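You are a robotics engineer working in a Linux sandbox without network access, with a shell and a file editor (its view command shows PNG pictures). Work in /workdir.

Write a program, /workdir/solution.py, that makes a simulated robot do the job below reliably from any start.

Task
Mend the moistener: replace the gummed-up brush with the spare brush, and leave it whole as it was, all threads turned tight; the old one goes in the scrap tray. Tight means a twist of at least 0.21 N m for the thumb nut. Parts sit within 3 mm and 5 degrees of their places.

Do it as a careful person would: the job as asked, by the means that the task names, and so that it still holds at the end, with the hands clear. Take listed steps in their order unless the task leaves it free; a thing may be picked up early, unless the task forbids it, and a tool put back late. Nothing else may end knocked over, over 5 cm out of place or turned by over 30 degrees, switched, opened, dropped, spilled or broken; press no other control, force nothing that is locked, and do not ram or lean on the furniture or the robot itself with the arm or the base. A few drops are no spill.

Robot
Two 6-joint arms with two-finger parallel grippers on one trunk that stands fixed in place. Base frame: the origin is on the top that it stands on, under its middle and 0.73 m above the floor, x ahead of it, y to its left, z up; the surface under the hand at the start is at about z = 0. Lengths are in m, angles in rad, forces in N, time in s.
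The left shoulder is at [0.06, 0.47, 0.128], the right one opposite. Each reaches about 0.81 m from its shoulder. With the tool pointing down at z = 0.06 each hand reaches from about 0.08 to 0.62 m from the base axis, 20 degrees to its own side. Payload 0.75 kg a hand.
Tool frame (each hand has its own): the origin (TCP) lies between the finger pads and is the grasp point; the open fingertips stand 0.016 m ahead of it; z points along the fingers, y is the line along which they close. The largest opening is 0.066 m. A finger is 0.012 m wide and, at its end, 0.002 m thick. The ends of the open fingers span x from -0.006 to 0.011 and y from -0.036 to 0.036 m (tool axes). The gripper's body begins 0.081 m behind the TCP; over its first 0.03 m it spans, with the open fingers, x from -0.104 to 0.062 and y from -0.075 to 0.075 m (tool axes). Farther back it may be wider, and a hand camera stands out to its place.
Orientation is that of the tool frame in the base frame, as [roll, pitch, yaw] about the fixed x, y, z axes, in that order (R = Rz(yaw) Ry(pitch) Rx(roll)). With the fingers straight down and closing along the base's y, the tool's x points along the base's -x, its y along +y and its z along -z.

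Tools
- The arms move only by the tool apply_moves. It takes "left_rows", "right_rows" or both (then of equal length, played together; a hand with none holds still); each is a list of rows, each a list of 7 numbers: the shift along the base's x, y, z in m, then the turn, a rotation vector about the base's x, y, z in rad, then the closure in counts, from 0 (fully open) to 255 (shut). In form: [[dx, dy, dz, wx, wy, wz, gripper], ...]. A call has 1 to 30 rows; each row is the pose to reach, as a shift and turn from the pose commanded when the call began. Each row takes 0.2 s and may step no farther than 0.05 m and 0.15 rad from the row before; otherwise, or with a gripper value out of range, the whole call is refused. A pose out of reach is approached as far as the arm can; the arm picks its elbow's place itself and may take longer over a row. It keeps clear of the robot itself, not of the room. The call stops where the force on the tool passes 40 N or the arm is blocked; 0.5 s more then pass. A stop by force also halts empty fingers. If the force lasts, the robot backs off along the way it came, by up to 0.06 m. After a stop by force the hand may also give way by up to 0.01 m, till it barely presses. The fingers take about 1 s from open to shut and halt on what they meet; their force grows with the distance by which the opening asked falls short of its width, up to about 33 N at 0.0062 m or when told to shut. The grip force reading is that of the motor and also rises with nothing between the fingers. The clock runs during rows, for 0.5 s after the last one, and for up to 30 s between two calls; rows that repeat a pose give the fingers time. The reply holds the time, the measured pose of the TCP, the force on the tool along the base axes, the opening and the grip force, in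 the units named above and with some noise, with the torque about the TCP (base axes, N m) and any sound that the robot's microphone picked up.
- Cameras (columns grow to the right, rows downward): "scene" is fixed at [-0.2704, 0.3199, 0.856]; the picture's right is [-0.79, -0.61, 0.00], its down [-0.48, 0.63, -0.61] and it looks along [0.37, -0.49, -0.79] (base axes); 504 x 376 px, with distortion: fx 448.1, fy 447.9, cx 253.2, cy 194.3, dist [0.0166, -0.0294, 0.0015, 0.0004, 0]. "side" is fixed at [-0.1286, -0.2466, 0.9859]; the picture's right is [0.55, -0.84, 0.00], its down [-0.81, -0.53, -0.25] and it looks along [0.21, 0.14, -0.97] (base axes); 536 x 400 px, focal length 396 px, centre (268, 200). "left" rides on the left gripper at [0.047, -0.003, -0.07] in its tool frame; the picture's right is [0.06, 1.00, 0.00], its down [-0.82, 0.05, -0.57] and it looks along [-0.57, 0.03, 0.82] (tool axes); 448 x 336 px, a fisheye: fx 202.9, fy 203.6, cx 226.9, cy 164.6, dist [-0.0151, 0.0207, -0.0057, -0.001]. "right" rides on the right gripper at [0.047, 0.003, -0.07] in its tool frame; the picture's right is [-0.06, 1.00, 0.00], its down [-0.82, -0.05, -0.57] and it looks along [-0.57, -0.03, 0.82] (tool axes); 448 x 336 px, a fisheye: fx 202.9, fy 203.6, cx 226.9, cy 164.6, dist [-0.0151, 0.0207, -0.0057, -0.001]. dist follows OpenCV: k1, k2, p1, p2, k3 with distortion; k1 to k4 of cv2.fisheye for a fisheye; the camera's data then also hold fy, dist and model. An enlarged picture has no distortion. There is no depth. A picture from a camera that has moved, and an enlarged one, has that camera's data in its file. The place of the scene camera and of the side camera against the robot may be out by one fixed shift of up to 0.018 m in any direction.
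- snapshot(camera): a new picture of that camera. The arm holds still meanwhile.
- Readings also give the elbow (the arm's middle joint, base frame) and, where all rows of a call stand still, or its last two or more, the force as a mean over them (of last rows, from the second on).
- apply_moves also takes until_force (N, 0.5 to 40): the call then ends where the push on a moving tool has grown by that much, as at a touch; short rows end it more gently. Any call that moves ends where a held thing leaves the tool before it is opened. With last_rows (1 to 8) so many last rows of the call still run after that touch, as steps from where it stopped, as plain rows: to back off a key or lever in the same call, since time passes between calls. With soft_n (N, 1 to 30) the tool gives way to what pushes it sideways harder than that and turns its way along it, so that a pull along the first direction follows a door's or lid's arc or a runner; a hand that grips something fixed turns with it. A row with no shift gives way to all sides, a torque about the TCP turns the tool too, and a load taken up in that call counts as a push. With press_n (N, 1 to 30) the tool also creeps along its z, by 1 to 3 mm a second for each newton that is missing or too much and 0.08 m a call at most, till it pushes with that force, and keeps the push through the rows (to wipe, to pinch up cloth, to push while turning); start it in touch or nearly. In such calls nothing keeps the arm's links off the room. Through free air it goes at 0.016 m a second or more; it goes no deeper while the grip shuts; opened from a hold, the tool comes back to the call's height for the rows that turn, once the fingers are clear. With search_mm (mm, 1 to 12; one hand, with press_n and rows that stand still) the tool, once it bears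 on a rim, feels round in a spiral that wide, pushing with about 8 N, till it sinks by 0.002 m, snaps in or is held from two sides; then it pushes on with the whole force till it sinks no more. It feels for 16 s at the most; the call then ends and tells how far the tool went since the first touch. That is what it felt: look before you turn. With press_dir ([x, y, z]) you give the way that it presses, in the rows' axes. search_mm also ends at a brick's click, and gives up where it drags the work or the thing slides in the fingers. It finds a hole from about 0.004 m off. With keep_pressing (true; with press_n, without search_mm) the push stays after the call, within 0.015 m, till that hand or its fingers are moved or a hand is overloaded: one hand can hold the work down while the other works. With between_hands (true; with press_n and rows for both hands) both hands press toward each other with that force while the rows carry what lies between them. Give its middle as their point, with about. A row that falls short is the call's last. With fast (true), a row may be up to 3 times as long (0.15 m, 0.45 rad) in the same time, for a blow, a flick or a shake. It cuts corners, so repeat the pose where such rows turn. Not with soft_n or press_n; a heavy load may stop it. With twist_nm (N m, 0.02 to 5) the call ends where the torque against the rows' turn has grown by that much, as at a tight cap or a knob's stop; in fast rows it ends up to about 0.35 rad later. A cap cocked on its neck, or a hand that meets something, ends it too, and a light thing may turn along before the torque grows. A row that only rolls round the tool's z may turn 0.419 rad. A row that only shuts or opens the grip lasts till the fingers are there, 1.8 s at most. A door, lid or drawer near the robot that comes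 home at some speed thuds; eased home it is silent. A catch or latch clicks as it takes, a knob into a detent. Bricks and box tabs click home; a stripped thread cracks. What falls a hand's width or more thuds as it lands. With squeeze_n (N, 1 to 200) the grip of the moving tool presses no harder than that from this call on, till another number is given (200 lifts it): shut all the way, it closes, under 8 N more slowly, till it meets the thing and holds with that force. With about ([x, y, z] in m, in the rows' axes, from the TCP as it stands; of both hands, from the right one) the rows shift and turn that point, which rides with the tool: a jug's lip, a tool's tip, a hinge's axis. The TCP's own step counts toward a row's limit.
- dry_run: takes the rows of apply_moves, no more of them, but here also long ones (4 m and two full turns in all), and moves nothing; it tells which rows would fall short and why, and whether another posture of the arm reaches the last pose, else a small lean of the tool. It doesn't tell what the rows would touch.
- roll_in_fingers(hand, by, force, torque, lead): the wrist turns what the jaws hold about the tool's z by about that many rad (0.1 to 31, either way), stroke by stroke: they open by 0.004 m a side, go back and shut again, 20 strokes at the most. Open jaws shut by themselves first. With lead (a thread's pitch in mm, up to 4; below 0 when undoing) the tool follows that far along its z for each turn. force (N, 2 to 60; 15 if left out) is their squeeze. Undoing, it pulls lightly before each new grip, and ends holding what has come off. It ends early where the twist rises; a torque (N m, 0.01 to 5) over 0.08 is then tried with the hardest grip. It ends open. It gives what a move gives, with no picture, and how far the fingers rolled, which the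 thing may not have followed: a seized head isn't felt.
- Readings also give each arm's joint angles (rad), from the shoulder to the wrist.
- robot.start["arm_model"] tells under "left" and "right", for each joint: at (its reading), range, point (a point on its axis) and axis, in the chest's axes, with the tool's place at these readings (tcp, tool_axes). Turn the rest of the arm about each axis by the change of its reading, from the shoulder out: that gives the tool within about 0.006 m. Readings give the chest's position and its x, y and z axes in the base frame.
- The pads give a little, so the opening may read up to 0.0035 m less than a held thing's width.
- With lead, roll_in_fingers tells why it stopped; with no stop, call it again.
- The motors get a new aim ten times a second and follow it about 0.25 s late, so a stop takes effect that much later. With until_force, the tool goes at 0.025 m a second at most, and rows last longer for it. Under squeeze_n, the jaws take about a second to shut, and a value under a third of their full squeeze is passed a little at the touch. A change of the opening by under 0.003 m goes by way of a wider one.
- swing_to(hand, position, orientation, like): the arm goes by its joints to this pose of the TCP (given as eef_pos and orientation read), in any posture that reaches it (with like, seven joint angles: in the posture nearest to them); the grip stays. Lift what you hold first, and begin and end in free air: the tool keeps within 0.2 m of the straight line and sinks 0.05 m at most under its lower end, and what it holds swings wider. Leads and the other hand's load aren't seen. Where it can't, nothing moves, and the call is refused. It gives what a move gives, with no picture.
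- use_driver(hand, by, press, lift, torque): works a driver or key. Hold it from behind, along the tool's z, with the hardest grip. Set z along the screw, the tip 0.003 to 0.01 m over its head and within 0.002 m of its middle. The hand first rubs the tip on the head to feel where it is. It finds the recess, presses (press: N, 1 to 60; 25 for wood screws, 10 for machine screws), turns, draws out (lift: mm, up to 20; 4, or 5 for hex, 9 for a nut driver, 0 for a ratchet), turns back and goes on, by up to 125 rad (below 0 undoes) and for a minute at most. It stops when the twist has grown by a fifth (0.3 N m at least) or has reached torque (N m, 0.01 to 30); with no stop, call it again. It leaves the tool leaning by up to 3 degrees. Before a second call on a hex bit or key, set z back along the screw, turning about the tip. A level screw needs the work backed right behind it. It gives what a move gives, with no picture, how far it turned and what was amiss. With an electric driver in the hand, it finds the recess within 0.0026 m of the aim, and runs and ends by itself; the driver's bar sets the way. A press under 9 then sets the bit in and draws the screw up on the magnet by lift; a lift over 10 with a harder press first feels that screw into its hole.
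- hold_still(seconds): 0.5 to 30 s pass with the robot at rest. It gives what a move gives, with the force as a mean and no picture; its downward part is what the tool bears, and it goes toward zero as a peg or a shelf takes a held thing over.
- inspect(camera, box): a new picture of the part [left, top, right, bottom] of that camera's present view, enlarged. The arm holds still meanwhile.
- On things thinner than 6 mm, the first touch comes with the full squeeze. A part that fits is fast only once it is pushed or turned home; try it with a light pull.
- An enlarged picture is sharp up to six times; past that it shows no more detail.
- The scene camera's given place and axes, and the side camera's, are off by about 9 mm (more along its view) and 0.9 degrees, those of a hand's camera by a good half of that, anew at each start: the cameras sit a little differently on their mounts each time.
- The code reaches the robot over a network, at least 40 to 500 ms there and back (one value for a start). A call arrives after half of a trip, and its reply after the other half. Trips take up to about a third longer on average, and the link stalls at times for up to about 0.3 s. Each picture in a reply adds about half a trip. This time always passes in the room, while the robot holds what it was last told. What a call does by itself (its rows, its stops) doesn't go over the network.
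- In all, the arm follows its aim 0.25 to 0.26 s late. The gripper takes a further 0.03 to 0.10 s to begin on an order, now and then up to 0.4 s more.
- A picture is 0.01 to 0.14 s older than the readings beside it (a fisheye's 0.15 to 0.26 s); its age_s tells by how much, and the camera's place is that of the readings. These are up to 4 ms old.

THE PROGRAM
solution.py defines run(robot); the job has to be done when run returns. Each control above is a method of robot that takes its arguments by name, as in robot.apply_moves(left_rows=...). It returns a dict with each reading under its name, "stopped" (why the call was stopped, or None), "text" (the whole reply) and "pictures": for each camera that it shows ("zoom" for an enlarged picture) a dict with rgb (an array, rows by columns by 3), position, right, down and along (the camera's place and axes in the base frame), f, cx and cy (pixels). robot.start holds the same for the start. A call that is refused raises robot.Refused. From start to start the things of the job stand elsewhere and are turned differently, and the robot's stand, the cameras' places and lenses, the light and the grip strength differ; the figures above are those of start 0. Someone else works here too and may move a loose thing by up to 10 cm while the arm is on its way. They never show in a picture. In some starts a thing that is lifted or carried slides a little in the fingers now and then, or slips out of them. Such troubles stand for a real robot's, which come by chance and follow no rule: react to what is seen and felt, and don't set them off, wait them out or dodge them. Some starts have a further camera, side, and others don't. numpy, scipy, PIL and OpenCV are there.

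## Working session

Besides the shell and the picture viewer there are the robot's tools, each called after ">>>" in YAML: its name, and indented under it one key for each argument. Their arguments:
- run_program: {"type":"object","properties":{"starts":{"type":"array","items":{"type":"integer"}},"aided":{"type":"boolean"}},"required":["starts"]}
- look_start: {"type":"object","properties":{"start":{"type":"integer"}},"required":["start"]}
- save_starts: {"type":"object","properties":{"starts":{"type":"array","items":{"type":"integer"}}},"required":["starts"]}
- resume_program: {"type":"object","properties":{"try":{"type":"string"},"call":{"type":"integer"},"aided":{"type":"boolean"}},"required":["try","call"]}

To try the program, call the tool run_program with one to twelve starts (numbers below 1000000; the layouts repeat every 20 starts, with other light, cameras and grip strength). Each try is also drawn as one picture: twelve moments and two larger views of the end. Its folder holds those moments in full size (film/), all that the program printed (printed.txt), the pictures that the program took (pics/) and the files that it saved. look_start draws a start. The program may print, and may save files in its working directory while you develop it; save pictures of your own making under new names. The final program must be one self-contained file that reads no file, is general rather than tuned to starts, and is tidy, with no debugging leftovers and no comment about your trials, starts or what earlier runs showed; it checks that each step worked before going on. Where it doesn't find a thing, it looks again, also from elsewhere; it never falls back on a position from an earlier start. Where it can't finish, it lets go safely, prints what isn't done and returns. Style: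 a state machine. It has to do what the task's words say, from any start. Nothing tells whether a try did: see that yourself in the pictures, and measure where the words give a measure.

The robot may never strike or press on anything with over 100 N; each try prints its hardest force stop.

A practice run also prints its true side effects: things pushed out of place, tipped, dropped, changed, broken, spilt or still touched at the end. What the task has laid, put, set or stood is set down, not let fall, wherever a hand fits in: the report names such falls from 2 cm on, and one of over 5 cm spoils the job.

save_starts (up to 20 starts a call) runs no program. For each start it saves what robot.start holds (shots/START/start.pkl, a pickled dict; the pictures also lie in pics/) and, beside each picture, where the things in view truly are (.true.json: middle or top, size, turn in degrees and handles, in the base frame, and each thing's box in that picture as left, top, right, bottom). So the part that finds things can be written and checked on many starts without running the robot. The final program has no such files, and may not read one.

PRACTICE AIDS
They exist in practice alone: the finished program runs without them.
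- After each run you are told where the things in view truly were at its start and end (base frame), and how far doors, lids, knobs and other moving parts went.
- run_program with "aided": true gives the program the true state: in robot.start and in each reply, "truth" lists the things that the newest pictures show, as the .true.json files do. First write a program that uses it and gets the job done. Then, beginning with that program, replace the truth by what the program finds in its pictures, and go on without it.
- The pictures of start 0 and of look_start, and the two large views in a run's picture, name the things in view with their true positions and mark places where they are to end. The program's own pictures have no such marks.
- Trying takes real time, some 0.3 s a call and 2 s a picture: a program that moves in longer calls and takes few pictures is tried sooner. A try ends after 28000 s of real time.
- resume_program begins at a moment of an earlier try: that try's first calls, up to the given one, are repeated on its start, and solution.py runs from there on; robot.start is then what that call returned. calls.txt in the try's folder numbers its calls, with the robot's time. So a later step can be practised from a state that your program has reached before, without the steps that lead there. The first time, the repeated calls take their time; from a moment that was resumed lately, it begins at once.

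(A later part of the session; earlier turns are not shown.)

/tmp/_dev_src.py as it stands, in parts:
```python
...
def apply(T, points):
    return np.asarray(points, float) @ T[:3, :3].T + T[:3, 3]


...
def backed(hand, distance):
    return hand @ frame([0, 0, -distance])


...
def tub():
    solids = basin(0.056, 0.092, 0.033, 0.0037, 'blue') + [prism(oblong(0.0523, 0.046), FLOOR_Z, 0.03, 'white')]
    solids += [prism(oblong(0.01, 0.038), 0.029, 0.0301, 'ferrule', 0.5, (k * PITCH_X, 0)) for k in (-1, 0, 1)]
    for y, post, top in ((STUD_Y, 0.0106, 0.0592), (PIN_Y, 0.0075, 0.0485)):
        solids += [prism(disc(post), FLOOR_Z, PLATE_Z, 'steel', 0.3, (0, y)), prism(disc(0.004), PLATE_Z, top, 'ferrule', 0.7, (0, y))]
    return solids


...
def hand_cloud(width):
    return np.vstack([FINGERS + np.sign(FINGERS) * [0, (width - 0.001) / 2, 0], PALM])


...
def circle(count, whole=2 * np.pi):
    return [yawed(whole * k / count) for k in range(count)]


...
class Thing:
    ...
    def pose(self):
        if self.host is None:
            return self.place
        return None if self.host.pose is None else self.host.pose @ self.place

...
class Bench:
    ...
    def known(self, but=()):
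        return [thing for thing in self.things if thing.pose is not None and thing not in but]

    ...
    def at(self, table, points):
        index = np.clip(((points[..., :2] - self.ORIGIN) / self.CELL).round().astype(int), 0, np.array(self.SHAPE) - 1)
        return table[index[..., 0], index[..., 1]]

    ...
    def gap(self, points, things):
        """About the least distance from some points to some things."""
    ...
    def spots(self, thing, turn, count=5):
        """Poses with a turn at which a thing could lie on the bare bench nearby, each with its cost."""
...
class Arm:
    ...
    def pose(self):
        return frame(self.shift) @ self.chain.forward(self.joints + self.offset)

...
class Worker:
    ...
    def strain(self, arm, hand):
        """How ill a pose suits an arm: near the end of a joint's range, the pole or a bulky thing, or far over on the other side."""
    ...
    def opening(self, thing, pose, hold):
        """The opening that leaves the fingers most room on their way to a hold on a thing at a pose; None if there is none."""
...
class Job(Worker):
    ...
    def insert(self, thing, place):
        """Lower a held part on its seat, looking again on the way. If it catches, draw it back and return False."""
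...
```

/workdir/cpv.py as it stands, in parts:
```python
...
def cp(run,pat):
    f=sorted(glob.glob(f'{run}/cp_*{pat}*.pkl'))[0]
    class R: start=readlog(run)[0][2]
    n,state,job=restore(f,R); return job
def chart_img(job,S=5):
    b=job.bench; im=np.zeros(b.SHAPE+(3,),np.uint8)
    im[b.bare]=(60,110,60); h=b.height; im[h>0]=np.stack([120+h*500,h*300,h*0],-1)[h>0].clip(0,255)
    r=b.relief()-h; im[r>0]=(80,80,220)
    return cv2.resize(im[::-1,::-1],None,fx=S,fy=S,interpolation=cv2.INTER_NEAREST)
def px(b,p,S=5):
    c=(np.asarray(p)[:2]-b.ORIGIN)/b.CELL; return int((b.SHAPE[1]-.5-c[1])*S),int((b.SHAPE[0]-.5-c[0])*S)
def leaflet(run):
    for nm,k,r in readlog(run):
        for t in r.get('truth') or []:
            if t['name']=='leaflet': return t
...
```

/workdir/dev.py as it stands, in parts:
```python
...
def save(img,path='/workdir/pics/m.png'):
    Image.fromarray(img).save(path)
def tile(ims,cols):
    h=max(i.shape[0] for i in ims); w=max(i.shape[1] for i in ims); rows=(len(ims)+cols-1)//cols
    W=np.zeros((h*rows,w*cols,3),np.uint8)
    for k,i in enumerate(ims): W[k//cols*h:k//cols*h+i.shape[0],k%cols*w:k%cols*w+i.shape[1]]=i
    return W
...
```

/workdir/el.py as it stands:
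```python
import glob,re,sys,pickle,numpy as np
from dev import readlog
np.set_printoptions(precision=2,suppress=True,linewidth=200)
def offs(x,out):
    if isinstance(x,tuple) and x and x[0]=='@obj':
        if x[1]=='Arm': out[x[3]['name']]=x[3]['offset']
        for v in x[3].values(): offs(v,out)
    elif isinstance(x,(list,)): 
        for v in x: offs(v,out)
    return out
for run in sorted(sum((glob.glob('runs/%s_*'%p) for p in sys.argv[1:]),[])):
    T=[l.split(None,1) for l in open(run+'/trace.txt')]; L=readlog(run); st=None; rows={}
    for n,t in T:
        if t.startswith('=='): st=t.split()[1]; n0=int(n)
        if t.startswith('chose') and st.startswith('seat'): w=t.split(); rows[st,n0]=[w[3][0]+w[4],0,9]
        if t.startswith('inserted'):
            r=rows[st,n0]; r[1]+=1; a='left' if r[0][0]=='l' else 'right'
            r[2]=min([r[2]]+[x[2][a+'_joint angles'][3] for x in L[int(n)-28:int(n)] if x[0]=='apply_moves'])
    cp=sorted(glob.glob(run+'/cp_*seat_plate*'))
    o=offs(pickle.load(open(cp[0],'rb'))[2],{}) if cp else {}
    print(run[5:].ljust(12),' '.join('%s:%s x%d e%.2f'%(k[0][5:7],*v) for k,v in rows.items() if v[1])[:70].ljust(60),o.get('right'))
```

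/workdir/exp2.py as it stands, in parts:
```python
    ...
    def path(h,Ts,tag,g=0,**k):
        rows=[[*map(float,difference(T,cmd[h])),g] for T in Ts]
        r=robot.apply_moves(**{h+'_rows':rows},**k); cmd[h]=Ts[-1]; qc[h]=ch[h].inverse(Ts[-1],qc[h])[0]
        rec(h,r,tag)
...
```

>>> run_program:
  starts: [32,33,34,35,36,37,38,39,41,42,45,48]
  aided: true

```text
start 32: the program ran to its end; ended at 989 s after 563 calls; force stops 0; side effects: none; picture: runs/022_start32/film.png
truly, at the start (base frame, m): clean brush middle [0.208, 0.05, 0.044], turned -90.0 degrees; spare brush middle [0.128, -0.17, 0.042], turned -59.0 degrees; clean brush middle [0.272, 0.05, 0.044], turned -90.0 degrees; keeper plate middle [0.24, 0.05, 0.056], turned -90.0 degrees; thumb nut middle [0.24, -0.026, 0.055], turned -90.0 degrees; gummed-up brush middle [0.24, 0.05, 0.044], turned -90.0 degrees; wet scrap top [0.23, 0.29, 0.004], turned -90.0 degrees; leaflet middle [0.525, -0.024, 0.133], turned -91.0 degrees; brush stand middle [0.128, -0.17, 0.01], turned -59.0 degrees; scrap tray middle [0.23, 0.29, 0.02], turned -90.0 degrees
truly, at the end (base frame, m): clean brush middle [0.208, 0.05, 0.044], turned -90.0 degrees; spare brush middle [0.24, 0.05, 0.044], turned -90.0 degrees; clean brush middle [0.272, 0.05, 0.044], turned -90.0 degrees; keeper plate middle [0.24, 0.051, 0.056], turned -90.0 degrees; thumb nut middle [0.24, -0.026, 0.055], turned -66.0 degrees; gummed-up brush middle [0.231, 0.287, 0.04], turned -91.0 degrees; wet scrap top [0.23, 0.29, 0.004], turned -90.0 degrees; scrap tray middle [0.23, 0.29, 0.02], turned -90.0 degrees; brush stand middle [0.129, -0.169, 0.01], turned -60.0 degrees; torch middle [0.6, -0.5, 0.022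], turned -78.0 degrees
INJECT ('nut', 'park', 0.8) at call 124 [ 0.25  -0.092  0.072]
The thumb nut slipped from the fingers.
The moistener is mended.
calls 563 real 1933 {('tighten', 'thumb nut'): 2}

start 33: the program ran to its end; ended at 819 s after 538 calls; force stops 0; side effects: none; picture: runs/022_start33/film.png
truly, at the start (base frame, m): clean brush middle [0.208, -0.05, 0.044], turned -90.0 degrees; spare brush middle [0.328, -0.235, 0.042], turned -122.0 degrees; clean brush middle [0.272, -0.05, 0.044], turned -90.0 degrees; keeper plate middle [0.24, -0.05, 0.056], turned -90.0 degrees; thumb nut middle [0.24, -0.126, 0.055], turned -90.0 degrees; gummed-up brush middle [0.24, -0.05, 0.044], turned -90.0 degrees; wet scrap top [0.23, 0.19, 0.004], turned -90.0 degrees; leaflet middle [0.509, 0.074, 0.133], turned -88.0 degrees; scrap tray middle [0.23, 0.19, 0.02], turned -90.0 degrees; brush stand middle [0.328, -0.235, 0.01], turned -122.0 degrees
truly, at the end (base frame, m): clean brush middle [0.208, -0.05, 0.044], turned -90.0 degrees; spare brush middle [0.24, -0.05, 0.044], turned -90.0 degrees; clean brush middle [0.272, -0.05, 0.044], turned -90.0 degrees; keeper plate middle [0.24, -0.05, 0.056], turned -90.0 degrees; thumb nut middle [0.24, -0.126, 0.055], turned -92.0 degrees; gummed-up brush middle [0.23, 0.188, 0.04], turned -90.0 degrees; wet scrap top [0.23, 0.19, 0.004], turned -90.0 degrees; brush stand middle [0.328, -0.235, 0.01], turned -122.0 degrees; scrap tray middle [0.23, 0.19, 0.02], turned -90.0 degrees; leaflet middle [0.509, 0.074, 0.133], turned -88.0 degrees
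INJECT ('plate', 'park', 0.6) at call 157 [ 0.17  -0.1    0.136]
The keeper plate slipped from the fingers.
The moistener is mended.
calls 538 real 1821 {('park', 'keeper plate'): 2}

start 34: the program ran to its end; ended at 919 s after 603 calls; force stops 0; side effects: none; picture: runs/022_start34/film.png
truly, at the start (base frame, m): clean brush middle [0.258, 0.0, 0.044], turned -90.0 degrees; spare brush middle [0.144, -0.13, 0.042], turned -74.0 degrees; clean brush middle [0.322, 0.0, 0.044], turned -90.0 degrees; keeper plate middle [0.29, 0.0, 0.056], turned -90.0 degrees; thumb nut middle [0.29, -0.076, 0.055], turned -90.0 degrees; gummed-up brush middle [0.29, 0.0, 0.044], turned -90.0 degrees; wet scrap top [0.28, 0.24, 0.004], turned -90.0 degrees; leaflet middle [0.47, 0.132, 0.133], turned -86.0 degrees; scrap tray middle [0.28, 0.24, 0.02], turned -90.0 degrees; brush stand middle [0.144, -0.13, 0.01], turned -74.0 degrees
truly, at the end (base frame, m): clean brush middle [0.258, 0.0, 0.044], turned -90.0 degrees; spare brush middle [0.29, 0.0, 0.044], turned -90.0 degrees; clean brush middle [0.322, 0.0, 0.044], turned -90.0 degrees; keeper plate middle [0.29, 0.0, 0.056], turned -90.0 degrees; thumb nut middle [0.29, -0.076, 0.055], turned -62.0 degrees; gummed-up brush middle [0.282, 0.232, 0.039], turned 91.0 degrees; wet scrap top [0.28, 0.24, 0.004], turned -90.0 degrees; scrap tray middle [0.28, 0.24, 0.02], turned -90.0 degrees; brush stand middle [0.144, -0.134, 0.01], turned -74.0 degrees; leaflet middle [0.47, 0.132, 0.133], turned -86.0 degrees
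INJECT ('old', 'scrap', 0.2) at call 201 [0.286 0.037 0.148]
The gummed-up brush slipped from the fingers.
Setback in scrap: no hand can move the gummed-up brush from where it lies.
Setback in scrap: no hand can move the gummed-up brush from where it lies.
Setback in scrap: the gummed-up brush is not where it was.
Setback in scrap: no hand can move the gummed-up brush from where it lies.
The moistener is mended.
calls 603 real 2078 {('scrap', 'gummed-up brush'): 6, ('search', 'gummed-up brush'): 5}

start 35: the program ran to its end; ended at 315 s after 136 calls; force stops 0; side effects: none; picture: runs/022_start35/film.png
truly, at the start (base frame, m): clean brush middle [0.208, 0.05, 0.044], turned -90.0 degrees; spare brush middle [0.105, -0.088, 0.042], turned -111.0 degrees; clean brush middle [0.272, 0.05, 0.044], turned -90.0 degrees; keeper plate middle [0.24, 0.05, 0.056], turned -90.0 degrees; thumb nut middle [0.24, -0.026, 0.055], turned -90.0 degrees; gummed-up brush middle [0.24, 0.05, 0.044], turned -90.0 degrees; wet scrap top [0.23, 0.29, 0.004], turned -90.0 degrees; leaflet middle [0.421, 0.104, 0.133], turned -86.0 degrees; scrap tray middle [0.23, 0.29, 0.02], turned -90.0 degrees; brush stand middle [0.105, -0.088, 0.01], turned -111.0 degrees
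truly, at the end (base frame, m): clean brush middle [0.208, 0.05, 0.044], turned -90.0 degrees; spare brush middle [0.105, -0.088, 0.042], turned -111.0 degrees; clean brush middle [0.272, 0.05, 0.044], turned -90.0 degrees; keeper plate middle [0.24, 0.05, 0.056], turned -90.0 degrees; thumb nut middle [0.182, -0.131, 0.013], turned -75.0 degrees; gummed-up brush middle [0.24, 0.05, 0.044], turned -90.0 degrees; wet scrap top [0.23, 0.29, 0.004], turned -90.0 degrees; scrap tray middle [0.23, 0.29, 0.02], turned -90.0 degrees; leaflet middle [0.421, 0.104, 0.133], turned -86.0 degrees; brush stand middle [0.105, -0.088, 0.01], turned -111.0 degrees
Setback in park: no hand can move the keeper plate from where it lies.
Setback in park: no hand can move the keeper plate from where it lies.
Setback in park: no hand can move the keeper plate from where it lies.
Setback in park: no hand can move the keeper plate from where it lies.
Setback in park: no hand can move the keeper plate from where it lies.
Setback in park: no hand can move the keeper plate from where it lies.
Setback in park: no hand can move the keeper plate from where it lies.
Setback in park: no hand can move the keeper plate from where it lies.
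Not done: the gummed-up brush is not in the scrap tray; the spare brush is not in the moistener; the thumb nut is not tight.
calls 136 real 1985 {('park', 'keeper plate'): 9}

start 36: the program ran to its end; ended at 852 s after 545 calls; force stops 0; side effects: none; picture: runs/022_start36/film.png
truly, at the start (base frame, m): clean brush middle [0.258, 0.0, 0.044], turned -90.0 degrees; spare brush middle [0.353, -0.229, 0.042], turned -89.0 degrees; clean brush middle [0.322, 0.0, 0.044], turned -90.0 degrees; keeper plate middle [0.29, 0.0, 0.056], turned -90.0 degrees; thumb nut middle [0.29, -0.076, 0.055], turned -90.0 degrees; gummed-up brush middle [0.29, 0.0, 0.044], turned -90.0 degrees; wet scrap top [0.28, 0.24, 0.004], turned -90.0 degrees; brush stand middle [0.353, -0.229, 0.01], turned -89.0 degrees; scrap tray middle [0.28, 0.24, 0.02], turned -90.0 degrees; leaflet middle [0.573, -0.017, 0.133], turned -98.0 degrees
truly, at the end (base frame, m): clean brush middle [0.258, 0.0, 0.044], turned -90.0 degrees; spare brush middle [0.29, 0.0, 0.044], turned -90.0 degrees; clean brush middle [0.322, 0.0, 0.044], turned -90.0 degrees; keeper plate middle [0.291, -0.001, 0.056], turned -90.0 degrees; thumb nut middle [0.29, -0.076, 0.055], turned -73.0 degrees; gummed-up brush middle [0.28, 0.238, 0.04], turned -89.0 degrees; wet scrap top [0.28, 0.24, 0.004], turned -90.0 degrees; scrap tray middle [0.28, 0.24, 0.02], turned -90.0 degrees; brush stand middle [0.353, -0.229, 0.01], turned -90.0 degrees
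Setback in seat: the thumb nut is not where it was.
The moistener is mended.
calls 545 real 1768 {('seat', 'thumb nut'): 2}

start 37: the program ran to its end; ended at 957 s after 494 calls; force stops 0; side effects: none; picture: runs/022_start37/film.png
truly, at the start (base frame, m): clean brush middle [0.258, 0.0, 0.044], turned -90.0 degrees; spare brush middle [0.308, -0.21, 0.042], turned -66.0 degrees; clean brush middle [0.322, 0.0, 0.044], turned -90.0 degrees; keeper plate middle [0.29, 0.0, 0.056], turned -90.0 degrees; thumb nut middle [0.29, -0.076, 0.055], turned -90.0 degrees; gummed-up brush middle [0.29, 0.0, 0.044], turned -90.0 degrees; wet scrap top [0.28, 0.24, 0.004], turned -90.0 degrees; brush stand middle [0.308, -0.21, 0.01], turned -66.0 degrees; scrap tray middle [0.28, 0.24, 0.02], turned -90.0 degrees; leaflet middle [0.603, 0.013, 0.133], turned -107.0 degrees
truly, at the end (base frame, m): clean brush middle [0.258, 0.0, 0.044], turned -90.0 degrees; spare brush middle [0.29, -0.001, 0.044], turned -90.0 degrees; clean brush middle [0.322, 0.0, 0.044], turned -90.0 degrees; keeper plate middle [0.289, 0.0, 0.056], turned -90.0 degrees; thumb nut middle [0.198, -0.044, 0.014], turned 90.0 degrees; gummed-up brush middle [0.28, 0.237, 0.04], turned -90.0 degrees; wet scrap top [0.28, 0.24, 0.004], turned -90.0 degrees; scrap tray middle [0.28, 0.24, 0.02], turned -90.0 degrees; brush stand middle [0.308, -0.21, 0.01], turned -66.0 degrees
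Setback in seat: the fingers missed the thumb nut.
INJECT ('nut', 'seat', 0.7) at call 436 [ 0.246 -0.043  0.128]
The thumb nut slipped from the fingers.
Setback in park: no hand can move the thumb nut from where it lies.
Setback in park: no hand can move the thumb nut from where it lies.
Setback in park: no hand can move the thumb nut from where it lies.
Setback in park: no hand can move the thumb nut from where it lies.
Setback in park: no hand can move the thumb nut from where it lies.
Setback in park: no hand can move the thumb nut from where it lies.
Setback in park: no hand can move the thumb nut from where it lies.
Not done: the thumb nut is not tight.
calls 494 real 2539 {('park', 'thumb nut'): 8, ('seat', 'thumb nut'): 2, ('search', 'thumb nut'): 9}

start 38: the program ran to its end; ended at 664 s after 298 calls; force stops 0; side effects: none; picture: runs/022_start38/film.png
truly, at the start (base frame, m): clean brush middle [0.208, 0.05, 0.044], turned -90.0 degrees; spare brush middle [0.294, -0.211, 0.042], turned -74.0 degrees; clean brush middle [0.272, 0.05, 0.044], turned -90.0 degrees; keeper plate middle [0.24, 0.05, 0.056], turned -90.0 degrees; thumb nut middle [0.24, -0.026, 0.055], turned -90.0 degrees; gummed-up brush middle [0.24, 0.05, 0.044], turned -90.0 degrees; wet scrap top [0.23, 0.29, 0.004], turned -90.0 degrees; leaflet middle [0.442, 0.114, 0.133], turned -94.0 degrees; scrap tray middle [0.23, 0.29, 0.02], turned -90.0 degrees; brush stand middle [0.294, -0.211, 0.01], turned -74.0 degrees
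truly, at the end (base frame, m): clean brush middle [0.208, 0.05, 0.044], turned -90.0 degrees; spare brush middle [0.294, -0.211, 0.042], turned -74.0 degrees; clean brush middle [0.272, 0.05, 0.044], turned -90.0 degrees; keeper plate middle [0.24, 0.05, 0.056], turned -90.0 degrees; thumb nut middle [0.153, -0.1, 0.013], turned -70.0 degrees; gummed-up brush middle [0.24, 0.05, 0.044], turned -91.0 degrees; wet scrap top [0.23, 0.29, 0.004], turned -90.0 degrees; scrap tray middle [0.23, 0.29, 0.02], turned -90.0 degrees; brush stand middle [0.294, -0.211, 0.01], turned -74.0 degrees; leaflet middle [0.442, 0.114, 0.133], turned -94.0 degrees
Setback in park: no hand can move the keeper plate from where it lies.
Setback in park: the fingers missed the keeper plate.
Setback in park: the fingers missed the keeper plate.
Setback in park: the fingers missed the keeper plate.
Setback in park: the fingers missed the keeper plate.
Setback in park: the fingers missed the keeper plate.
Setback in park: the fingers missed the keeper plate.
Setback in park: the fingers missed the keeper plate.
Not done: the gummed-up brush is not in the scrap tray; the spare brush is not in the moistener; the thumb nut is not tight.
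calls 298 real 2305 {('park', 'keeper plate'): 9}

start 39: the program ran to its end; ended at 1030 s after 604 calls; force stops 0; side effects: none; picture: runs/022_start39/film.png
truly, at the start (base frame, m): clean brush middle [0.258, 0.0, 0.044], turned -90.0 degrees; spare brush middle [0.288, -0.233, 0.042], turned -68.0 degrees; clean brush middle [0.322, 0.0, 0.044], turned -90.0 degrees; keeper plate middle [0.29, 0.0, 0.056], turned -90.0 degrees; thumb nut middle [0.29, -0.076, 0.055], turned -90.0 degrees; gummed-up brush middle [0.29, 0.0, 0.044], turned -90.0 degrees; wet scrap top [0.28, 0.24, 0.004], turned -90.0 degrees; brush stand middle [0.288, -0.233, 0.01], turned -68.0 degrees; scrap tray middle [0.28, 0.24, 0.02], turned -90.0 degrees; leaflet middle [0.521, -0.066, 0.133], turned -99.0 degrees
truly, at the end (base frame, m): clean brush middle [0.258, 0.0, 0.044], turned -90.0 degrees; spare brush middle [0.29, -0.001, 0.044], turned -90.0 degrees; clean brush middle [0.322, 0.0, 0.044], turned -90.0 degrees; keeper plate middle [0.291, -0.001, 0.056], turned -90.0 degrees; thumb nut middle [0.29, -0.076, 0.055], turned -72.0 degrees; gummed-up brush middle [0.28, 0.235, 0.04], turned -90.0 degrees; wet scrap top [0.28, 0.24, 0.004], turned -90.0 degrees; scrap tray middle [0.28, 0.24, 0.02], turned -90.0 degrees; brush stand middle [0.288, -0.234, 0.01], turned -68.0 degrees; leaflet middle [0.521, -0.066, 0.133], turned -99.0 degrees
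INJECT ('plate', 'seat', 0.3) at call 326 [0.172 0.134 0.126]
The keeper plate slipped from the fingers.
The moistener is mended.
calls 604 real 1996 {('park', 'keeper plate'): 2, ('seat', 'keeper plate'): 2, ('tighten', 'thumb nut'): 2}

start 41: the program ran to its end; ended at 1031 s after 600 calls; force stops 0; side effects: none; picture: runs/022_start41/film.png
truly, at the start (base frame, m): clean brush middle [0.258, -0.05, 0.044], turned -90.0 degrees; spare brush middle [0.299, -0.267, 0.042], turned -61.0 degrees; clean brush middle [0.322, -0.05, 0.044], turned -90.0 degrees; keeper plate middle [0.29, -0.05, 0.056], turned -90.0 degrees; thumb nut middle [0.29, -0.126, 0.055], turned -90.0 degrees; gummed-up brush middle [0.29, -0.05, 0.044], turned -90.0 degrees; wet scrap top [0.28, 0.19, 0.004], turned -90.0 degrees; brush stand middle [0.299, -0.267, 0.01], turned -61.0 degrees; scrap tray middle [0.28, 0.19, 0.02], turned -90.0 degrees; leaflet middle [0.619, -0.145, 0.133], turned -77.0 degrees
truly, at the end (base frame, m): clean brush middle [0.258, -0.05, 0.044], turned -90.0 degrees; spare brush middle [0.29, -0.05, 0.044], turned -90.0 degrees; clean brush middle [0.322, -0.05, 0.044], turned -90.0 degrees; keeper plate middle [0.29, -0.05, 0.056], turned -90.0 degrees; thumb nut middle [0.29, -0.126, 0.055], turned 53.0 degrees; gummed-up brush middle [0.282, 0.188, 0.04], turned -89.0 degrees; wet scrap top [0.28, 0.19, 0.004], turned -90.0 degrees; brush stand middle [0.308, -0.276, 0.01], turned -58.0 degrees; scrap tray middle [0.28, 0.19, 0.02], turned -90.0 degrees
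INJECT ('nut', 'park', 0.6) at call 117 [ 0.237 -0.162  0.094]
The thumb nut slipped from the fingers.
The moistener is mended.
calls 600 real 2185 {('park', 'thumb nut'): 3, ('search', 'thumb nut'): 2}

start 42: the program ran to its end; ended at 942 s after 682 calls; force stops 0; side effects: none; picture: runs/022_start42/film.png
truly, at the start (base frame, m): clean brush middle [0.208, 0.05, 0.044], turned -90.0 degrees; spare brush middle [0.358, -0.159, 0.042], turned -76.0 degrees; clean brush middle [0.272, 0.05, 0.044], turned -90.0 degrees; keeper plate middle [0.24, 0.05, 0.056], turned -90.0 degrees; thumb nut middle [0.24, -0.026, 0.055], turned -90.0 degrees; gummed-up brush middle [0.24, 0.05, 0.044], turned -90.0 degrees; wet scrap top [0.23, 0.29, 0.004], turned -90.0 degrees; brush stand middle [0.358, -0.159, 0.01], turned -76.0 degrees; scrap tray middle [0.23, 0.29, 0.02], turned -90.0 degrees; leaflet middle [0.589, -0.022, 0.133], turned -80.0 degrees
truly, at the end (base frame, m): clean brush middle [0.208, 0.05, 0.044], turned -90.0 degrees; spare brush middle [0.24, 0.049, 0.044], turned -90.0 degrees; clean brush middle [0.272, 0.05, 0.044], turned -90.0 degrees; keeper plate middle [0.241, 0.05, 0.056], turned -90.0 degrees; thumb nut middle [0.24, -0.026, 0.055], turned -100.0 degrees; gummed-up brush middle [0.23, 0.289, 0.04], turned -90.0 degrees; wet scrap top [0.23, 0.29, 0.004], turned -90.0 degrees; scrap tray middle [0.23, 0.29, 0.02], turned -90.0 degrees; brush stand middle [0.358, -0.159, 0.01], turned -76.0 degrees
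The moistener is mended.
calls 682 real 2083 {}

start 45: the program ran to its end; ended at 867 s after 591 calls; force stops 0; side effects: none; picture: runs/022_start45/film.png
truly, at the start (base frame, m): clean brush middle [0.208, 0.05, 0.044], turned -90.0 degrees; spare brush middle [0.203, -0.16, 0.042], turned -51.0 degrees; clean brush middle [0.272, 0.05, 0.044], turned -90.0 degrees; keeper plate middle [0.24, 0.05, 0.056], turned -90.0 degrees; thumb nut middle [0.24, -0.026, 0.055], turned -90.0 degrees; gummed-up brush middle [0.24, 0.05, 0.044], turned -90.0 degrees; wet scrap top [0.23, 0.29, 0.004], turned -90.0 degrees; scrap tray middle [0.23, 0.29, 0.02], turned -90.0 degrees; brush stand middle [0.203, -0.16, 0.01], turned -51.0 degrees; leaflet middle [0.534, 0.045, 0.133], turned -94.0 degrees
truly, at the end (base frame, m): clean brush middle [0.208, 0.05, 0.044], turned -90.0 degrees; spare brush middle [0.24, 0.05, 0.044], turned -90.0 degrees; clean brush middle [0.272, 0.05, 0.044], turned -90.0 degrees; keeper plate middle [0.241, 0.049, 0.056], turned -90.0 degrees; thumb nut middle [0.24, -0.026, 0.055], turned -95.0 degrees; gummed-up brush middle [0.231, 0.29, 0.04], turned -91.0 degrees; wet scrap top [0.23, 0.29, 0.004], turned -90.0 degrees; scrap tray middle [0.23, 0.29, 0.02], turned -90.0 degrees; brush stand middle [0.203, -0.16, 0.01], turned -51.0 degrees
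Setback in park: the keeper plate does not come free.
Setback in seat: the thumb nut is not where it was.
The moistener is mended.
calls 591 real 2069 {('park', 'keeper plate'): 2, ('seat', 'thumb nut'): 2}

start 48: the program ran to its end; ended at 3071 s after 1545 calls; force stops 0; side effects: wet nut on the floor; picture: runs/022_start48/film.png
truly, at the start (base frame, m): clean brush middle [0.258, -0.05, 0.044], turned -90.0 degrees; spare brush middle [0.143, -0.182, 0.042], turned -88.0 degrees; clean brush middle [0.322, -0.05, 0.044], turned -90.0 degrees; keeper plate middle [0.29, -0.05, 0.056], turned -90.0 degrees; thumb nut middle [0.29, -0.126, 0.055], turned -90.0 degrees; gummed-up brush middle [0.29, -0.05, 0.044], turned -90.0 degrees; wet scrap top [0.28, 0.19, 0.004], turned -90.0 degrees; leaflet middle [0.496, 0.064, 0.133], turned -85.0 degrees; scrap tray middle [0.28, 0.19, 0.02], turned -90.0 degrees; brush stand middle [0.143, -0.182, 0.01], turned -88.0 degrees
truly, at the end (base frame, m): clean brush middle [0.258, -0.051, 0.044], turned -90.0 degrees; spare brush middle [0.338, -0.059, 0.04], turned -90.0 degrees; clean brush middle [0.29, -0.051, 0.044], turned 90.0 degrees; keeper plate middle [0.287, -0.051, 0.062], turned -90.0 degrees; gummed-up brush middle [0.28, 0.187, 0.04], turned -90.0 degrees; wet scrap top [0.28, 0.19, 0.004], turned -90.0 degrees; scrap tray middle [0.28, 0.19, 0.02], turned -90.0 degrees; brush stand middle [0.143, -0.183, 0.01], turned -88.0 degrees; leaflet middle [0.496, 0.064, 0.133], turned -86.0 degrees
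INJECT ('spare', 'seat', 1.0) at call 273 [ 0.29  -0.054  0.145]
The spare brush slipped from the fingers.
Setback in seat: the keeper plate does not go in.
Setback in park: the thumb nut is not where it was.
Setback in park: the thumb nut is not where it was.
Setback in search: the thumb nut is not to be seen.
Setback in park: the thumb nut is not where it was.
Setback in park: the thumb nut is not where it was.
Setback in search: the thumb nut is not to be seen.
Not done: the thumb nut is not tight.
calls 1545 real 5239 {('park', 'thumb nut'): 7, ('park', 'keeper plate'): 2, ('seat', 'spare brush'): 2, ('search', 'spare brush'): 2, ('seat', 'keeper plate'): 2, ('seat', 'thumb nut'): 2, ('search', 'thumb nut'): 9}
```

```bash
cd /workdir && for s in 35 38; do grep -v ' feel ' runs/022_start$s/trace.txt | sed 's/np.float64//g' | cut -c1-125 | awk '$1<62 || $1>128' | head -32; echo; done; cat > /tmp/t2.py <<'E'
import sys; sys.path.insert(0,'/workdir')
from cpv import *
ims=[]
for run in ['022_start35','022_start38','018_start18']:
    job=cp('runs/'+run,'park_plate'); im=chart_img(job,4); t=leaflet('runs/'+run); cv2.circle(im,px(job.bench,t['centre'],4),4,(255,255,255),-1); ims.append(im)
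save(tile(ims,2))
E
python3 /tmp/t2.py
```

```text
0 == survey real 0 cpu 0
4 calibrate left 0.857 [-1.3  4.  -2.8  0.4 -0.3  0.2] 0.876
9 calibrate right 0.905 [-0.   0.8 -6.   0.1  0.4 -1.6] 0.903
11 == search_moistener real 38 cpu 5
12 candidate moistener 0.299 [0.252 0.048 0.042] 0.00261 0.02
17 confirm moistener 0.891 [0.255 0.063 0.025] -0.0457 0.0709 [((1.02), (0.07)), ((1.02), (0.07)), ((0.14), (0.05)), ((0.15),
17 == sweep real 88 cpu 15
23 saw moistener 0.805 [1.3 0.7 0.3] [13.   5.9 -0.8]
39 saw moistener 0.846 [  9.7 -14.7  -6.4] [-55.1 -57.7   9.2]
47 == search_tray real 195 cpu 26
49 candidate scrap tray 0.734 [ 0.268  0.319 -0.013] 3.12 0.0397
54 confirm scrap tray 0.791 [0.231 0.292 0.012] 0.00485 0.0256 [((1.16), (0.05)), ((1.15), (0.06)), ((1.19), (0.03)), ((1.08)
54      truth [0.23, 0.29, 0.02] -90 0
54 == search_stand real 261 cpu 37
57 candidate brush stand 0.686 [ 0.105 -0.099  0.045] -0.39 0.0182
132 set down -1.9
134 == park_plate real 460 cpu 57
134 == park_plate real 736 cpu 123
134 == park_plate real 936 cpu 198
134 == park_plate real 1123 cpu 264
134 == park_plate real 1251 cpu 322
134 == park_plate real 1480 cpu 390
134 == park_plate real 1703 cpu 456
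134 == park_plate real 1837 cpu 517
134 == finish_plate real 1960 cpu 577

0 == survey real 0 cpu 0
4 calibrate left 0.765 [-0.  -1.7 -5.4 -0.  -0.3  1.3] 0.762
9 calibrate right 0.868 [ 2.2  4.6  0.9 -0.3  0.  -1.7] 0.837
10 == search_moistener real 22 cpu 3
11 candidate moistener 0.455 [0.246 0.044 0.02 ] 0.0132 0.00714
16 confirm moistener 0.8 [0.231 0.035 0.027] 0.019 0.0554 [((0.82), (0.06)), ((0.8), (0.06)), ((0.25), (0.11)), ((0.25), (0.1
16 == sweep real 60 cpu 14
20 saw moistener 0.799 [-1.1  3.4  2.4] [-9.2 -2.9  6.9]
34 saw moistener 0.849 [-6.8 14.3  2.4] [  4.4  33.3 -29. ]
43 == search_tray real 152 cpu 24
45 candidate scrap tray 0.862 [ 0.251  0.31  -0.013] 0.00755 0.0115
49 confirm scrap tray 0.803 [0.241 0.281 0.017] 0.0159 0.0117 [((1.13), (0.06)), ((1.17), (0.01)), ((1.05), (0.06)), ((1.15),
49      truth [0.23, 0.29, 0.02] -90 0
49 == search_stand real 202 cpu 35
51 candidate brush stand 0.906 [ 0.297 -0.221  0.008] 0.306 0.0294
55 confirm brush stand 0.539 [ 0.299 -0.225  0.006] -2.84 0.052 [((0.81), (0.05)), ((0.81), (0.05)), ((0.81), (0.05)), ((0.81
55      truth [0.294, -0.211, 0.01] -74 0
55 == undo_nut_nut real 274 cpu 47
60 saw moistener 0.764 [ 0.2 -1.9 -1.1] [-4.2 -3.5  1.3]
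134 set down -3.01
136 == park_plate real 462 cpu 57
136 == park_plate real 681 cpu 118
136 chose keeper plate left 7 2.77 [ 0.11 -0.21  0.  ] 0.799 0
144 saw moistener 0.825 [ 0.7  2.7 -3.7] [ 9.7 -2.3 -5.8]
147 saw moistener 0.803 [ 0.066 -0.352 -0.1  ] [0.55  0.535 0.655]
160 == park_plate real 1057 cpu 207
160 chose keeper plate left 7 3.76 [ 0.11 -0.21  0.  ] 0.799 0
166 saw moistener 0.783 [0.258 0.472 0.126] [-3.   6.6 -0.6]
169 saw moistener 0.754 [ 0.05  -0.537  0.447] [ 3.6 -3.1 -1.2]
181 == park_plate real 1317 cpu 278
181 chose keeper plate left 3 4.33 [ 0.13 -0.21  0.  ] -1.56 0
188 saw moistener 0.802 [-2.4 -5.8  7. ] [-43.3  -6.4  -9.4]
```

View /workdir/pics/m.png

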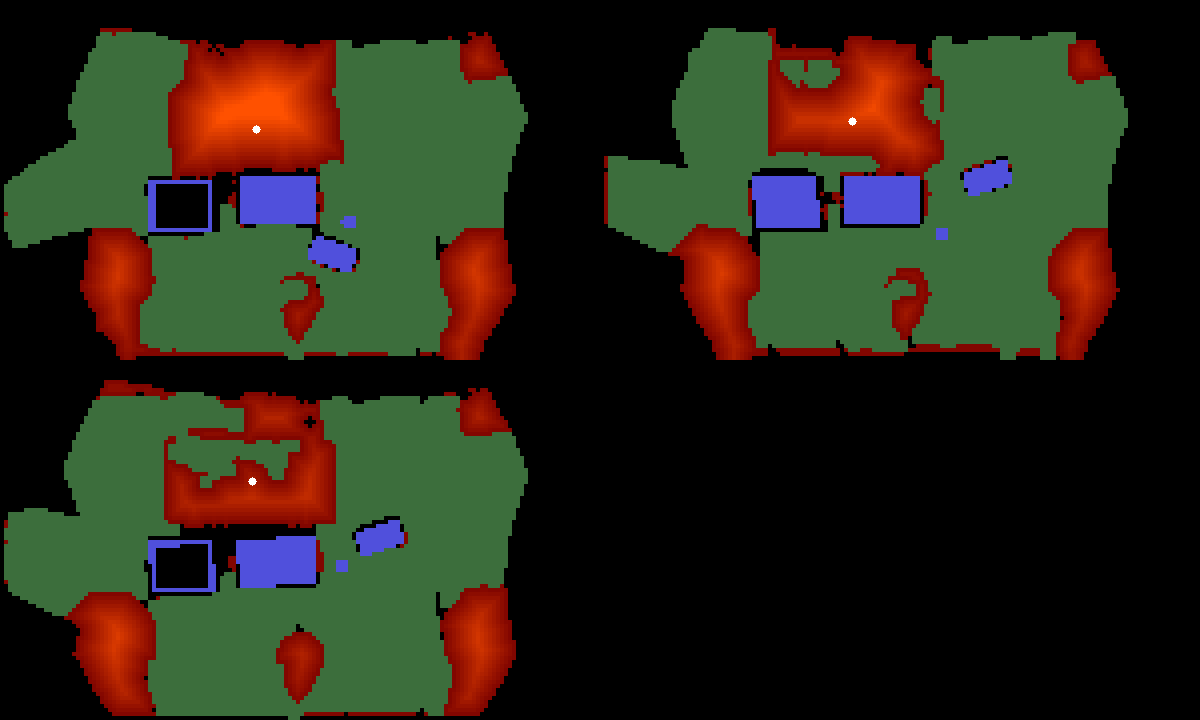

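```bash
cd /workdir && cat > /tmp/t3.py <<'E'
import sys; sys.path.insert(0,'/workdir')
from cpv import *
for run in ['022_start35','022_start38']:
    job=cp('runs/'+run,'park_plate'); b=job.bench; t=b.plate
    print(run,'tub',b.tub.pose[:3,3],[(a.offset.round(2),a.shift.round(3)) for a in job.arms])
    for i,h in enumerate(t.holds[:6]):
        pts=np.vstack([apply(backed(t.pose@h.pose,k),hand_cloud(0.022)) for k in (0,0.02,0.05)])
        un=np.maximum(b.at(b.height,pts)-0.03,0)
        print(i,job.opening(t,t.pose,h),[round(job.strain(a,t.pose@h.pose),2) for a in job.arms],(pts[:,2]-un).min().round(3),[(o.name[:5],round(b.gap(pts,[o]),4)) for o in b.known([t]) if b.gap(pts,[o])<0.01])
    for yaw in circle(8)[:3]:
        sp=b.spots(t,b.tub.pose[:3,:3]@yaw); h=t.holds[0]
        print('  spots',[(p[:2,3].round(2).tolist(),round(c,2),job.opening(t,p,h),round(job.strain(job.arms[0],p@h.pose),2)) for p,c in sp])
E
python3 /tmp/t3.py | sed 's/np.float64//g' | cut -c1-260; grep chose runs/0{18_start18,17_start15}/trace.txt | grep keeper | cut -c1-120
```

```text
022_start35 tub [0.2451 0.0521 0.    ] [(array([-0.03, -0.02,  0.01,  0.07, -0.03,  0.03]), array([-0.002,  0.004, -0.003])), (array([-0.01, -0.  , -0.01,  0.06, -0.01, -0.  ]), array([ 0.001,  0.001, -0.   ]))]
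0 0.0186 [(0.22), inf] 0.053 [('moist', (0.0097)), ('gumme', (0.0018))]
1 0.0216 [(0.15), (1.8)] 0.052 [('moist', (0.0098)), ('gumme', (0.0018)), ('brush', (0.0057))]
2 0.0216 [(0.3), inf] 0.019 [('moist', (0.0097)), ('gumme', (0.0018)), ('brush', (0.0035))]
3 0.029599999999999998 [(0.06), (0.55)] 0.051 [('moist', (0.0098)), ('gumme', (0.0018)), ('brush', (0.0))]
4 0.0186 [(0.1), inf] 0.053 [('moist', (0.0097)), ('gumme', (0.0018))]
5 0.0216 [(0.23), inf] 0.052 [('moist', (0.0098)), ('gumme', (0.0018)), ('brush', (0.0057))]
  spots [([0.29, -0.24], (0.47), 0.029599999999999998, inf), ([0.27, -0.17], (0.49), 0.029599999999999998, inf), ([0.36, -0.24], (0.51), 0.029599999999999998, inf), ([0.24, -0.28], (0.54), 0.029599999999999998, inf), ([0.42, -0.24], (0.56), 0.02959999999999999
  spots [([0.3, -0.22], (0.44), 0.029599999999999998, inf), ([0.26, -0.27], (0.52), 0.029599999999999998, inf), ([0.36, -0.25], (0.53), 0.029599999999999998, inf), ([0.19, -0.27], (0.57), 0.029599999999999998, inf), ([0.42, -0.25], (0.58), 0.029599999999999998
  spots [([0.33, -0.2], (0.41), 0.029599999999999998, inf), ([0.25, -0.23], (0.44), 0.029599999999999998, inf), ([0.39, -0.2], (0.46), 0.029599999999999998, inf), ([0.19, -0.24], (0.47), 0.029599999999999998, inf), ([0.13, -0.24], (0.51), 0.029599999999999998,
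022_start38 tub [0.2441 0.0384 0.    ] [(array([ 0.01,  0.02, -0.02, -0.03, -0.01,  0.04]), array([-0.001, -0.006,  0.   ])), (array([ 0.01, -0.02,  0.01, -0.03, -0.04,  0.01]), array([-0.003, -0.006, -0.005]))]
0 0.0186 [(0.21), inf] 0.053 [('moist', (0.0097)), ('gumme', (0.0018))]
1 0.0216 [(0.14), (1.24)] 0.052 [('moist', (0.0098)), ('gumme', (0.0018)), ('brush', (0.0057))]
2 0.0216 [(0.29), inf] 0.045 [('moist', (0.0097)), ('gumme', (0.0018)), ('brush', (0.0035))]
3 0.029599999999999998 [(0.06), (0.34)] 0.051 [('moist', (0.0098)), ('gumme', (0.0018)), ('brush', (0.0))]
4 0.0186 [(0.1), inf] 0.053 [('moist', (0.0097)), ('gumme', (0.0018))]
5 0.0216 [(0.21), inf] 0.052 [('moist', (0.0098)), ('gumme', (0.0018)), ('brush', (0.0057))]
  spots [([0.17, -0.25], (0.48), 0.029599999999999998, inf), ([0.11, -0.25], (0.52), 0.029599999999999998, inf), ([0.44, -0.24], (0.56), 0.029599999999999998, inf), ([0.5, -0.24], (0.64), 0.029599999999999998, inf), ([0.44, -0.3], (0.66), 0.029599999999999998,
  spots [([0.11, -0.21], (0.44), 0.029599999999999998, inf), ([0.15, -0.27], (0.52), 0.029599999999999998, inf), ([0.2, -0.32], (0.6), 0.029599999999999998, inf), ([0.48, -0.25], (0.63), 0.029599999999999998, inf), ([0.24, -0.37], (0.7), 0.029599999999999998, 
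  spots [([0.13, -0.21], (0.43), 0.029599999999999998, inf), ([0.13, -0.27], (0.54), 0.029599999999999998, inf), ([0.48, -0.2], (0.55), 0.029599999999999998, inf), ([0.48, -0.26], (0.64), 0.029599999999999998, inf), ([0.3, -0.37], (0.7), 0.029599999999999998, 
runs/018_start18/trace.txt:134 chose keeper plate left 1 1.41 [ 0.11 -0.13  0.  ] -1.55 0
runs/018_start18/trace.txt:294 chose keeper plate left 1 0.578 [0.241 0.053 0.038] 0.0206 0
runs/018_start18/trace.txt:331 chose keeper plate left 1 0.959 [0.241 0.053 0.038] 0.0206 0
runs/017_start15/trace.txt:145 chose keeper plate left 3 1.94 [ 0.18 -0.2   0.  ] -0.767 0
runs/017_start15/trace.txt:383 chose keeper plate left 3 1.16 [0.246 0.049 0.038] 0.018 0
```

```bash
cd /workdir && python3 el.py 022 | cut -c1-75; f(){ sed 's/np.float64//g' runs/022_start$1/trace.txt | awk -v a=$2 -v b=$3 '$1>=a && $1<=b' | cut -c1-120; }; echo 45; n=$(grep -m1 'took keeper' runs/022_start45/trace.txt | cut -d' ' -f1); f 45 $((n-3)) $((n+8)); for s in 32 39; do echo $s; sed -n '/== tighten/,$p' runs/022_start$s/trace.txt | cut -c1-130 | grep -v 'saw moist'; done; echo 37; sed -n '/== seat_nut/,$p' runs/022_start37/trace.txt | head -24 | sed 's/np.float64//g' | cut -c1-110
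```

```text
022_start32  sp:r1 x2 e0.90 pl:l0 x1 e1.65 nu:r0 x1 e1.19                 [
022_start33  sp:r0 x1 e1.35 pl:r0 x1 e1.11 nu:r0 x1 e1.69                 [
022_start34  sp:r1 x1 e1.20 pl:l4 x1 e1.27 nu:r0 x1 e1.36                 [
022_start35                                                               N
022_start36  sp:r0 x1 e0.91 pl:l0 x1 e1.32 nu:r0 x1 e1.34                 [
022_start37  sp:r0 x1 e0.97 pl:l0 x1 e1.31                                [
022_start38                                                               N
022_start39  sp:r0 x1 e0.87 pl:l4 x1 e1.27 nu:r0 x1 e1.36                 [
022_start41  sp:r0 x1 e1.10 pl:l0 x1 e1.01 nu:r0 x1 e1.57                 [
022_start42  sp:r1 x6 e0.20 pl:l4 x1 e1.62 nu:r0 x1 e1.24                 [
022_start45  sp:r1 x2 e0.84 pl:l0 x1 e1.62 nu:r1 x1 e1.62                 [
022_start48  sp:r0 x8 e1.19 pl:l4 x10 e0.24 pl:l1 x1 e1.17 nu:r0 x1 e1.61 n
45
149 feel 8.78 7.96 [-0.475  0.712  0.   ] [-0.2 -0.1  3.8] 
150 feel 6.03 3.96 [ 1.6 -3.1  0. ] [ 0.9 -2.   6.7] 
151 feel 0.888 0 [ 0.842 -0.721  0.   ] [ 0.6 -2.3  4.9] 
152 took keeper plate 0.0117 [ 0.821 -0.353  0.119] [-4.4  0.7  1.6]
153 feel 10.4 6 [0.4 1.4 0. ] [  0.1  -1.9 -10.5] 
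156 == search_plate real 538 cpu 70
160 candidate keeper plate 0.812 [0.242 0.035 0.054] 0.0119 0.0147
32
469 == tighten_nut real 1680 cpu 200
483 stroke -5.23 0.0273 44.6 
490 stroke -1.38 0.0269 44.3 stopped in row 6 (right hand): the torque grew by the amount asked; the commanded pose is now the mea
497 twist None [0.07, -0.07, 0.07] 0.0264
501 saw thumb nut 0.753 [ 1.2 -0.2  0.7] [ 0.421  0.486 -0.001]
501 == tighten_nut real 1772 cpu 208
517 stroke -5.23 0.027 44 
525 stroke -5.22 0.0272 42.9 
533 stroke -5.22 0.0273 42 
540 stroke -5.23 0.0268 42 
546 stroke -5.22 0.0274 42 
552 stroke -4.68 0.027 42 stopped in row 15 (right hand): the torque grew by the amount asked; the commanded pose is now the measu
556 twist stopped in row 6 (right hand): the torque grew by the amount asked; the commanded pose is now the measured one [-0.24, -
560 saw thumb nut 0.724 [ 0.7  0.6 -2.6] [-0.27   0.779 -0.033]
560 == finish real 1927 cpu 217
39
521 == tighten_nut real 1749 cpu 207
534 stroke -5.23 0.027 45.9 
539 stroke -5.23 0.0272 44.9 
544 stroke -5.23 0.0271 43.8 
550 stroke -5.22 0.0272 42.8 
556 stroke -5.22 0.0269 42 
562 stroke -4.5 0.027 42 stopped in row 15 (right hand): the torque grew by the amount asked; the commanded pose is now the measur
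568 twist None [0.21, -0.16, 0.05] 0.0265
572 saw thumb nut 0.743 [ 0.653  0.288 -0.459] [ 1.1  0.3 -0.1]
572 == tighten_nut real 1900 cpu 216
587 stroke -5.22 0.0275 42 
592 stroke -2.45 0.0269 42 stopped in row 9 (right hand): the torque grew by the amount asked; the commanded pose is now the measu
598 twist stopped in row 13 (right hand): the torque grew by the amount asked; the commanded pose is now the measured one [0.4, 0.
602 saw thumb nut 0.719 [ 1.1  0.6 -2.4] [0.207 0.825 0.036]
602 == finish real 1992 cpu 224
37
368 == seat_nut real 1182 cpu 140
368 chose thumb nut right 0 0.00623 [ 0.288 -0.078  0.05 ] 1.05 0
376 saw moistener 0.761 [-0.6 -2.3 -0.2] [-3.9 -4.6 -2.3]
381 saw thumb nut 0.663 [-8.9 -4.  -2.7] [-27.4  45.8 -44.5]
384 saw thumb nut 0.667 [-0.275  0.128  0.586] [ 1.5 -1.6 -2.6]
386 feel 31 31.7 [ 0.358 -0.063 -0.015] [0.7 1.8 4.1] 
387 feel 27.5 27 [-0.648 -0.299  0.034] [-0.1  1.1  4.9] 
388 feel 22.2 23 [-0.019  0.187 -0.002] [1.3 1.9 4.8] 
389 feel 18.7 18.2 [ 0.347  0.314 -0.02 ] [0.5 1.5 4.5] 
390 feel 14.5 14.2 [ 0.323 -0.085 -0.013] [0.5 2.7 4.8] 
391 feel 9.74 10.2 [ 0.329 -0.503 -0.007] [2.5 2.  4.2] 
392 feel 5.7 5.74 [ 0.929  0.311 -0.046] [1.5 2.5 4.9] 
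393 feel 2.44 1.7 [ 1.5  0.7 -0.1] [0.8 2.7 4.1] 
394 feel -0.158 0 [ 0.33  -0.296 -0.011] [0.9 1.1 8.9] 
397 == search_nut real 1272 cpu 152
400 candidate thumb nut 0.828 [ 0.163  0.012 -0.005] 0.118 0.0554
404 confirm thumb nut 0.697 [0.164 0.006 0.01 ] 2.84 0.0241 [((0.9), (0.05)), ((0.93), (0.04)), ((0.84), (0.13
404      truth [0.167, 0.013, 0.013] 170 0
404 == seat_nut real 1361 cpu 171
404 chose thumb nut right 0 0.0192 [ 0.288 -0.078  0.05 ] 1.05 0
408 saw moistener 0.764 [ 0.228  0.226 -0.674] [6.7 3.2 1.7]
413 saw thumb nut 0.693 [0.6 8.  0.4] [ 1.9 -0.7 55.5]
416 saw thumb nut 0.672 [-0.297  0.779  0.562] [-0.4 -0.2 47.6]
419 feel 30.9 30.6 [-1.   0.2 -0. ] [-0.6 -1.1  2.9] 
```

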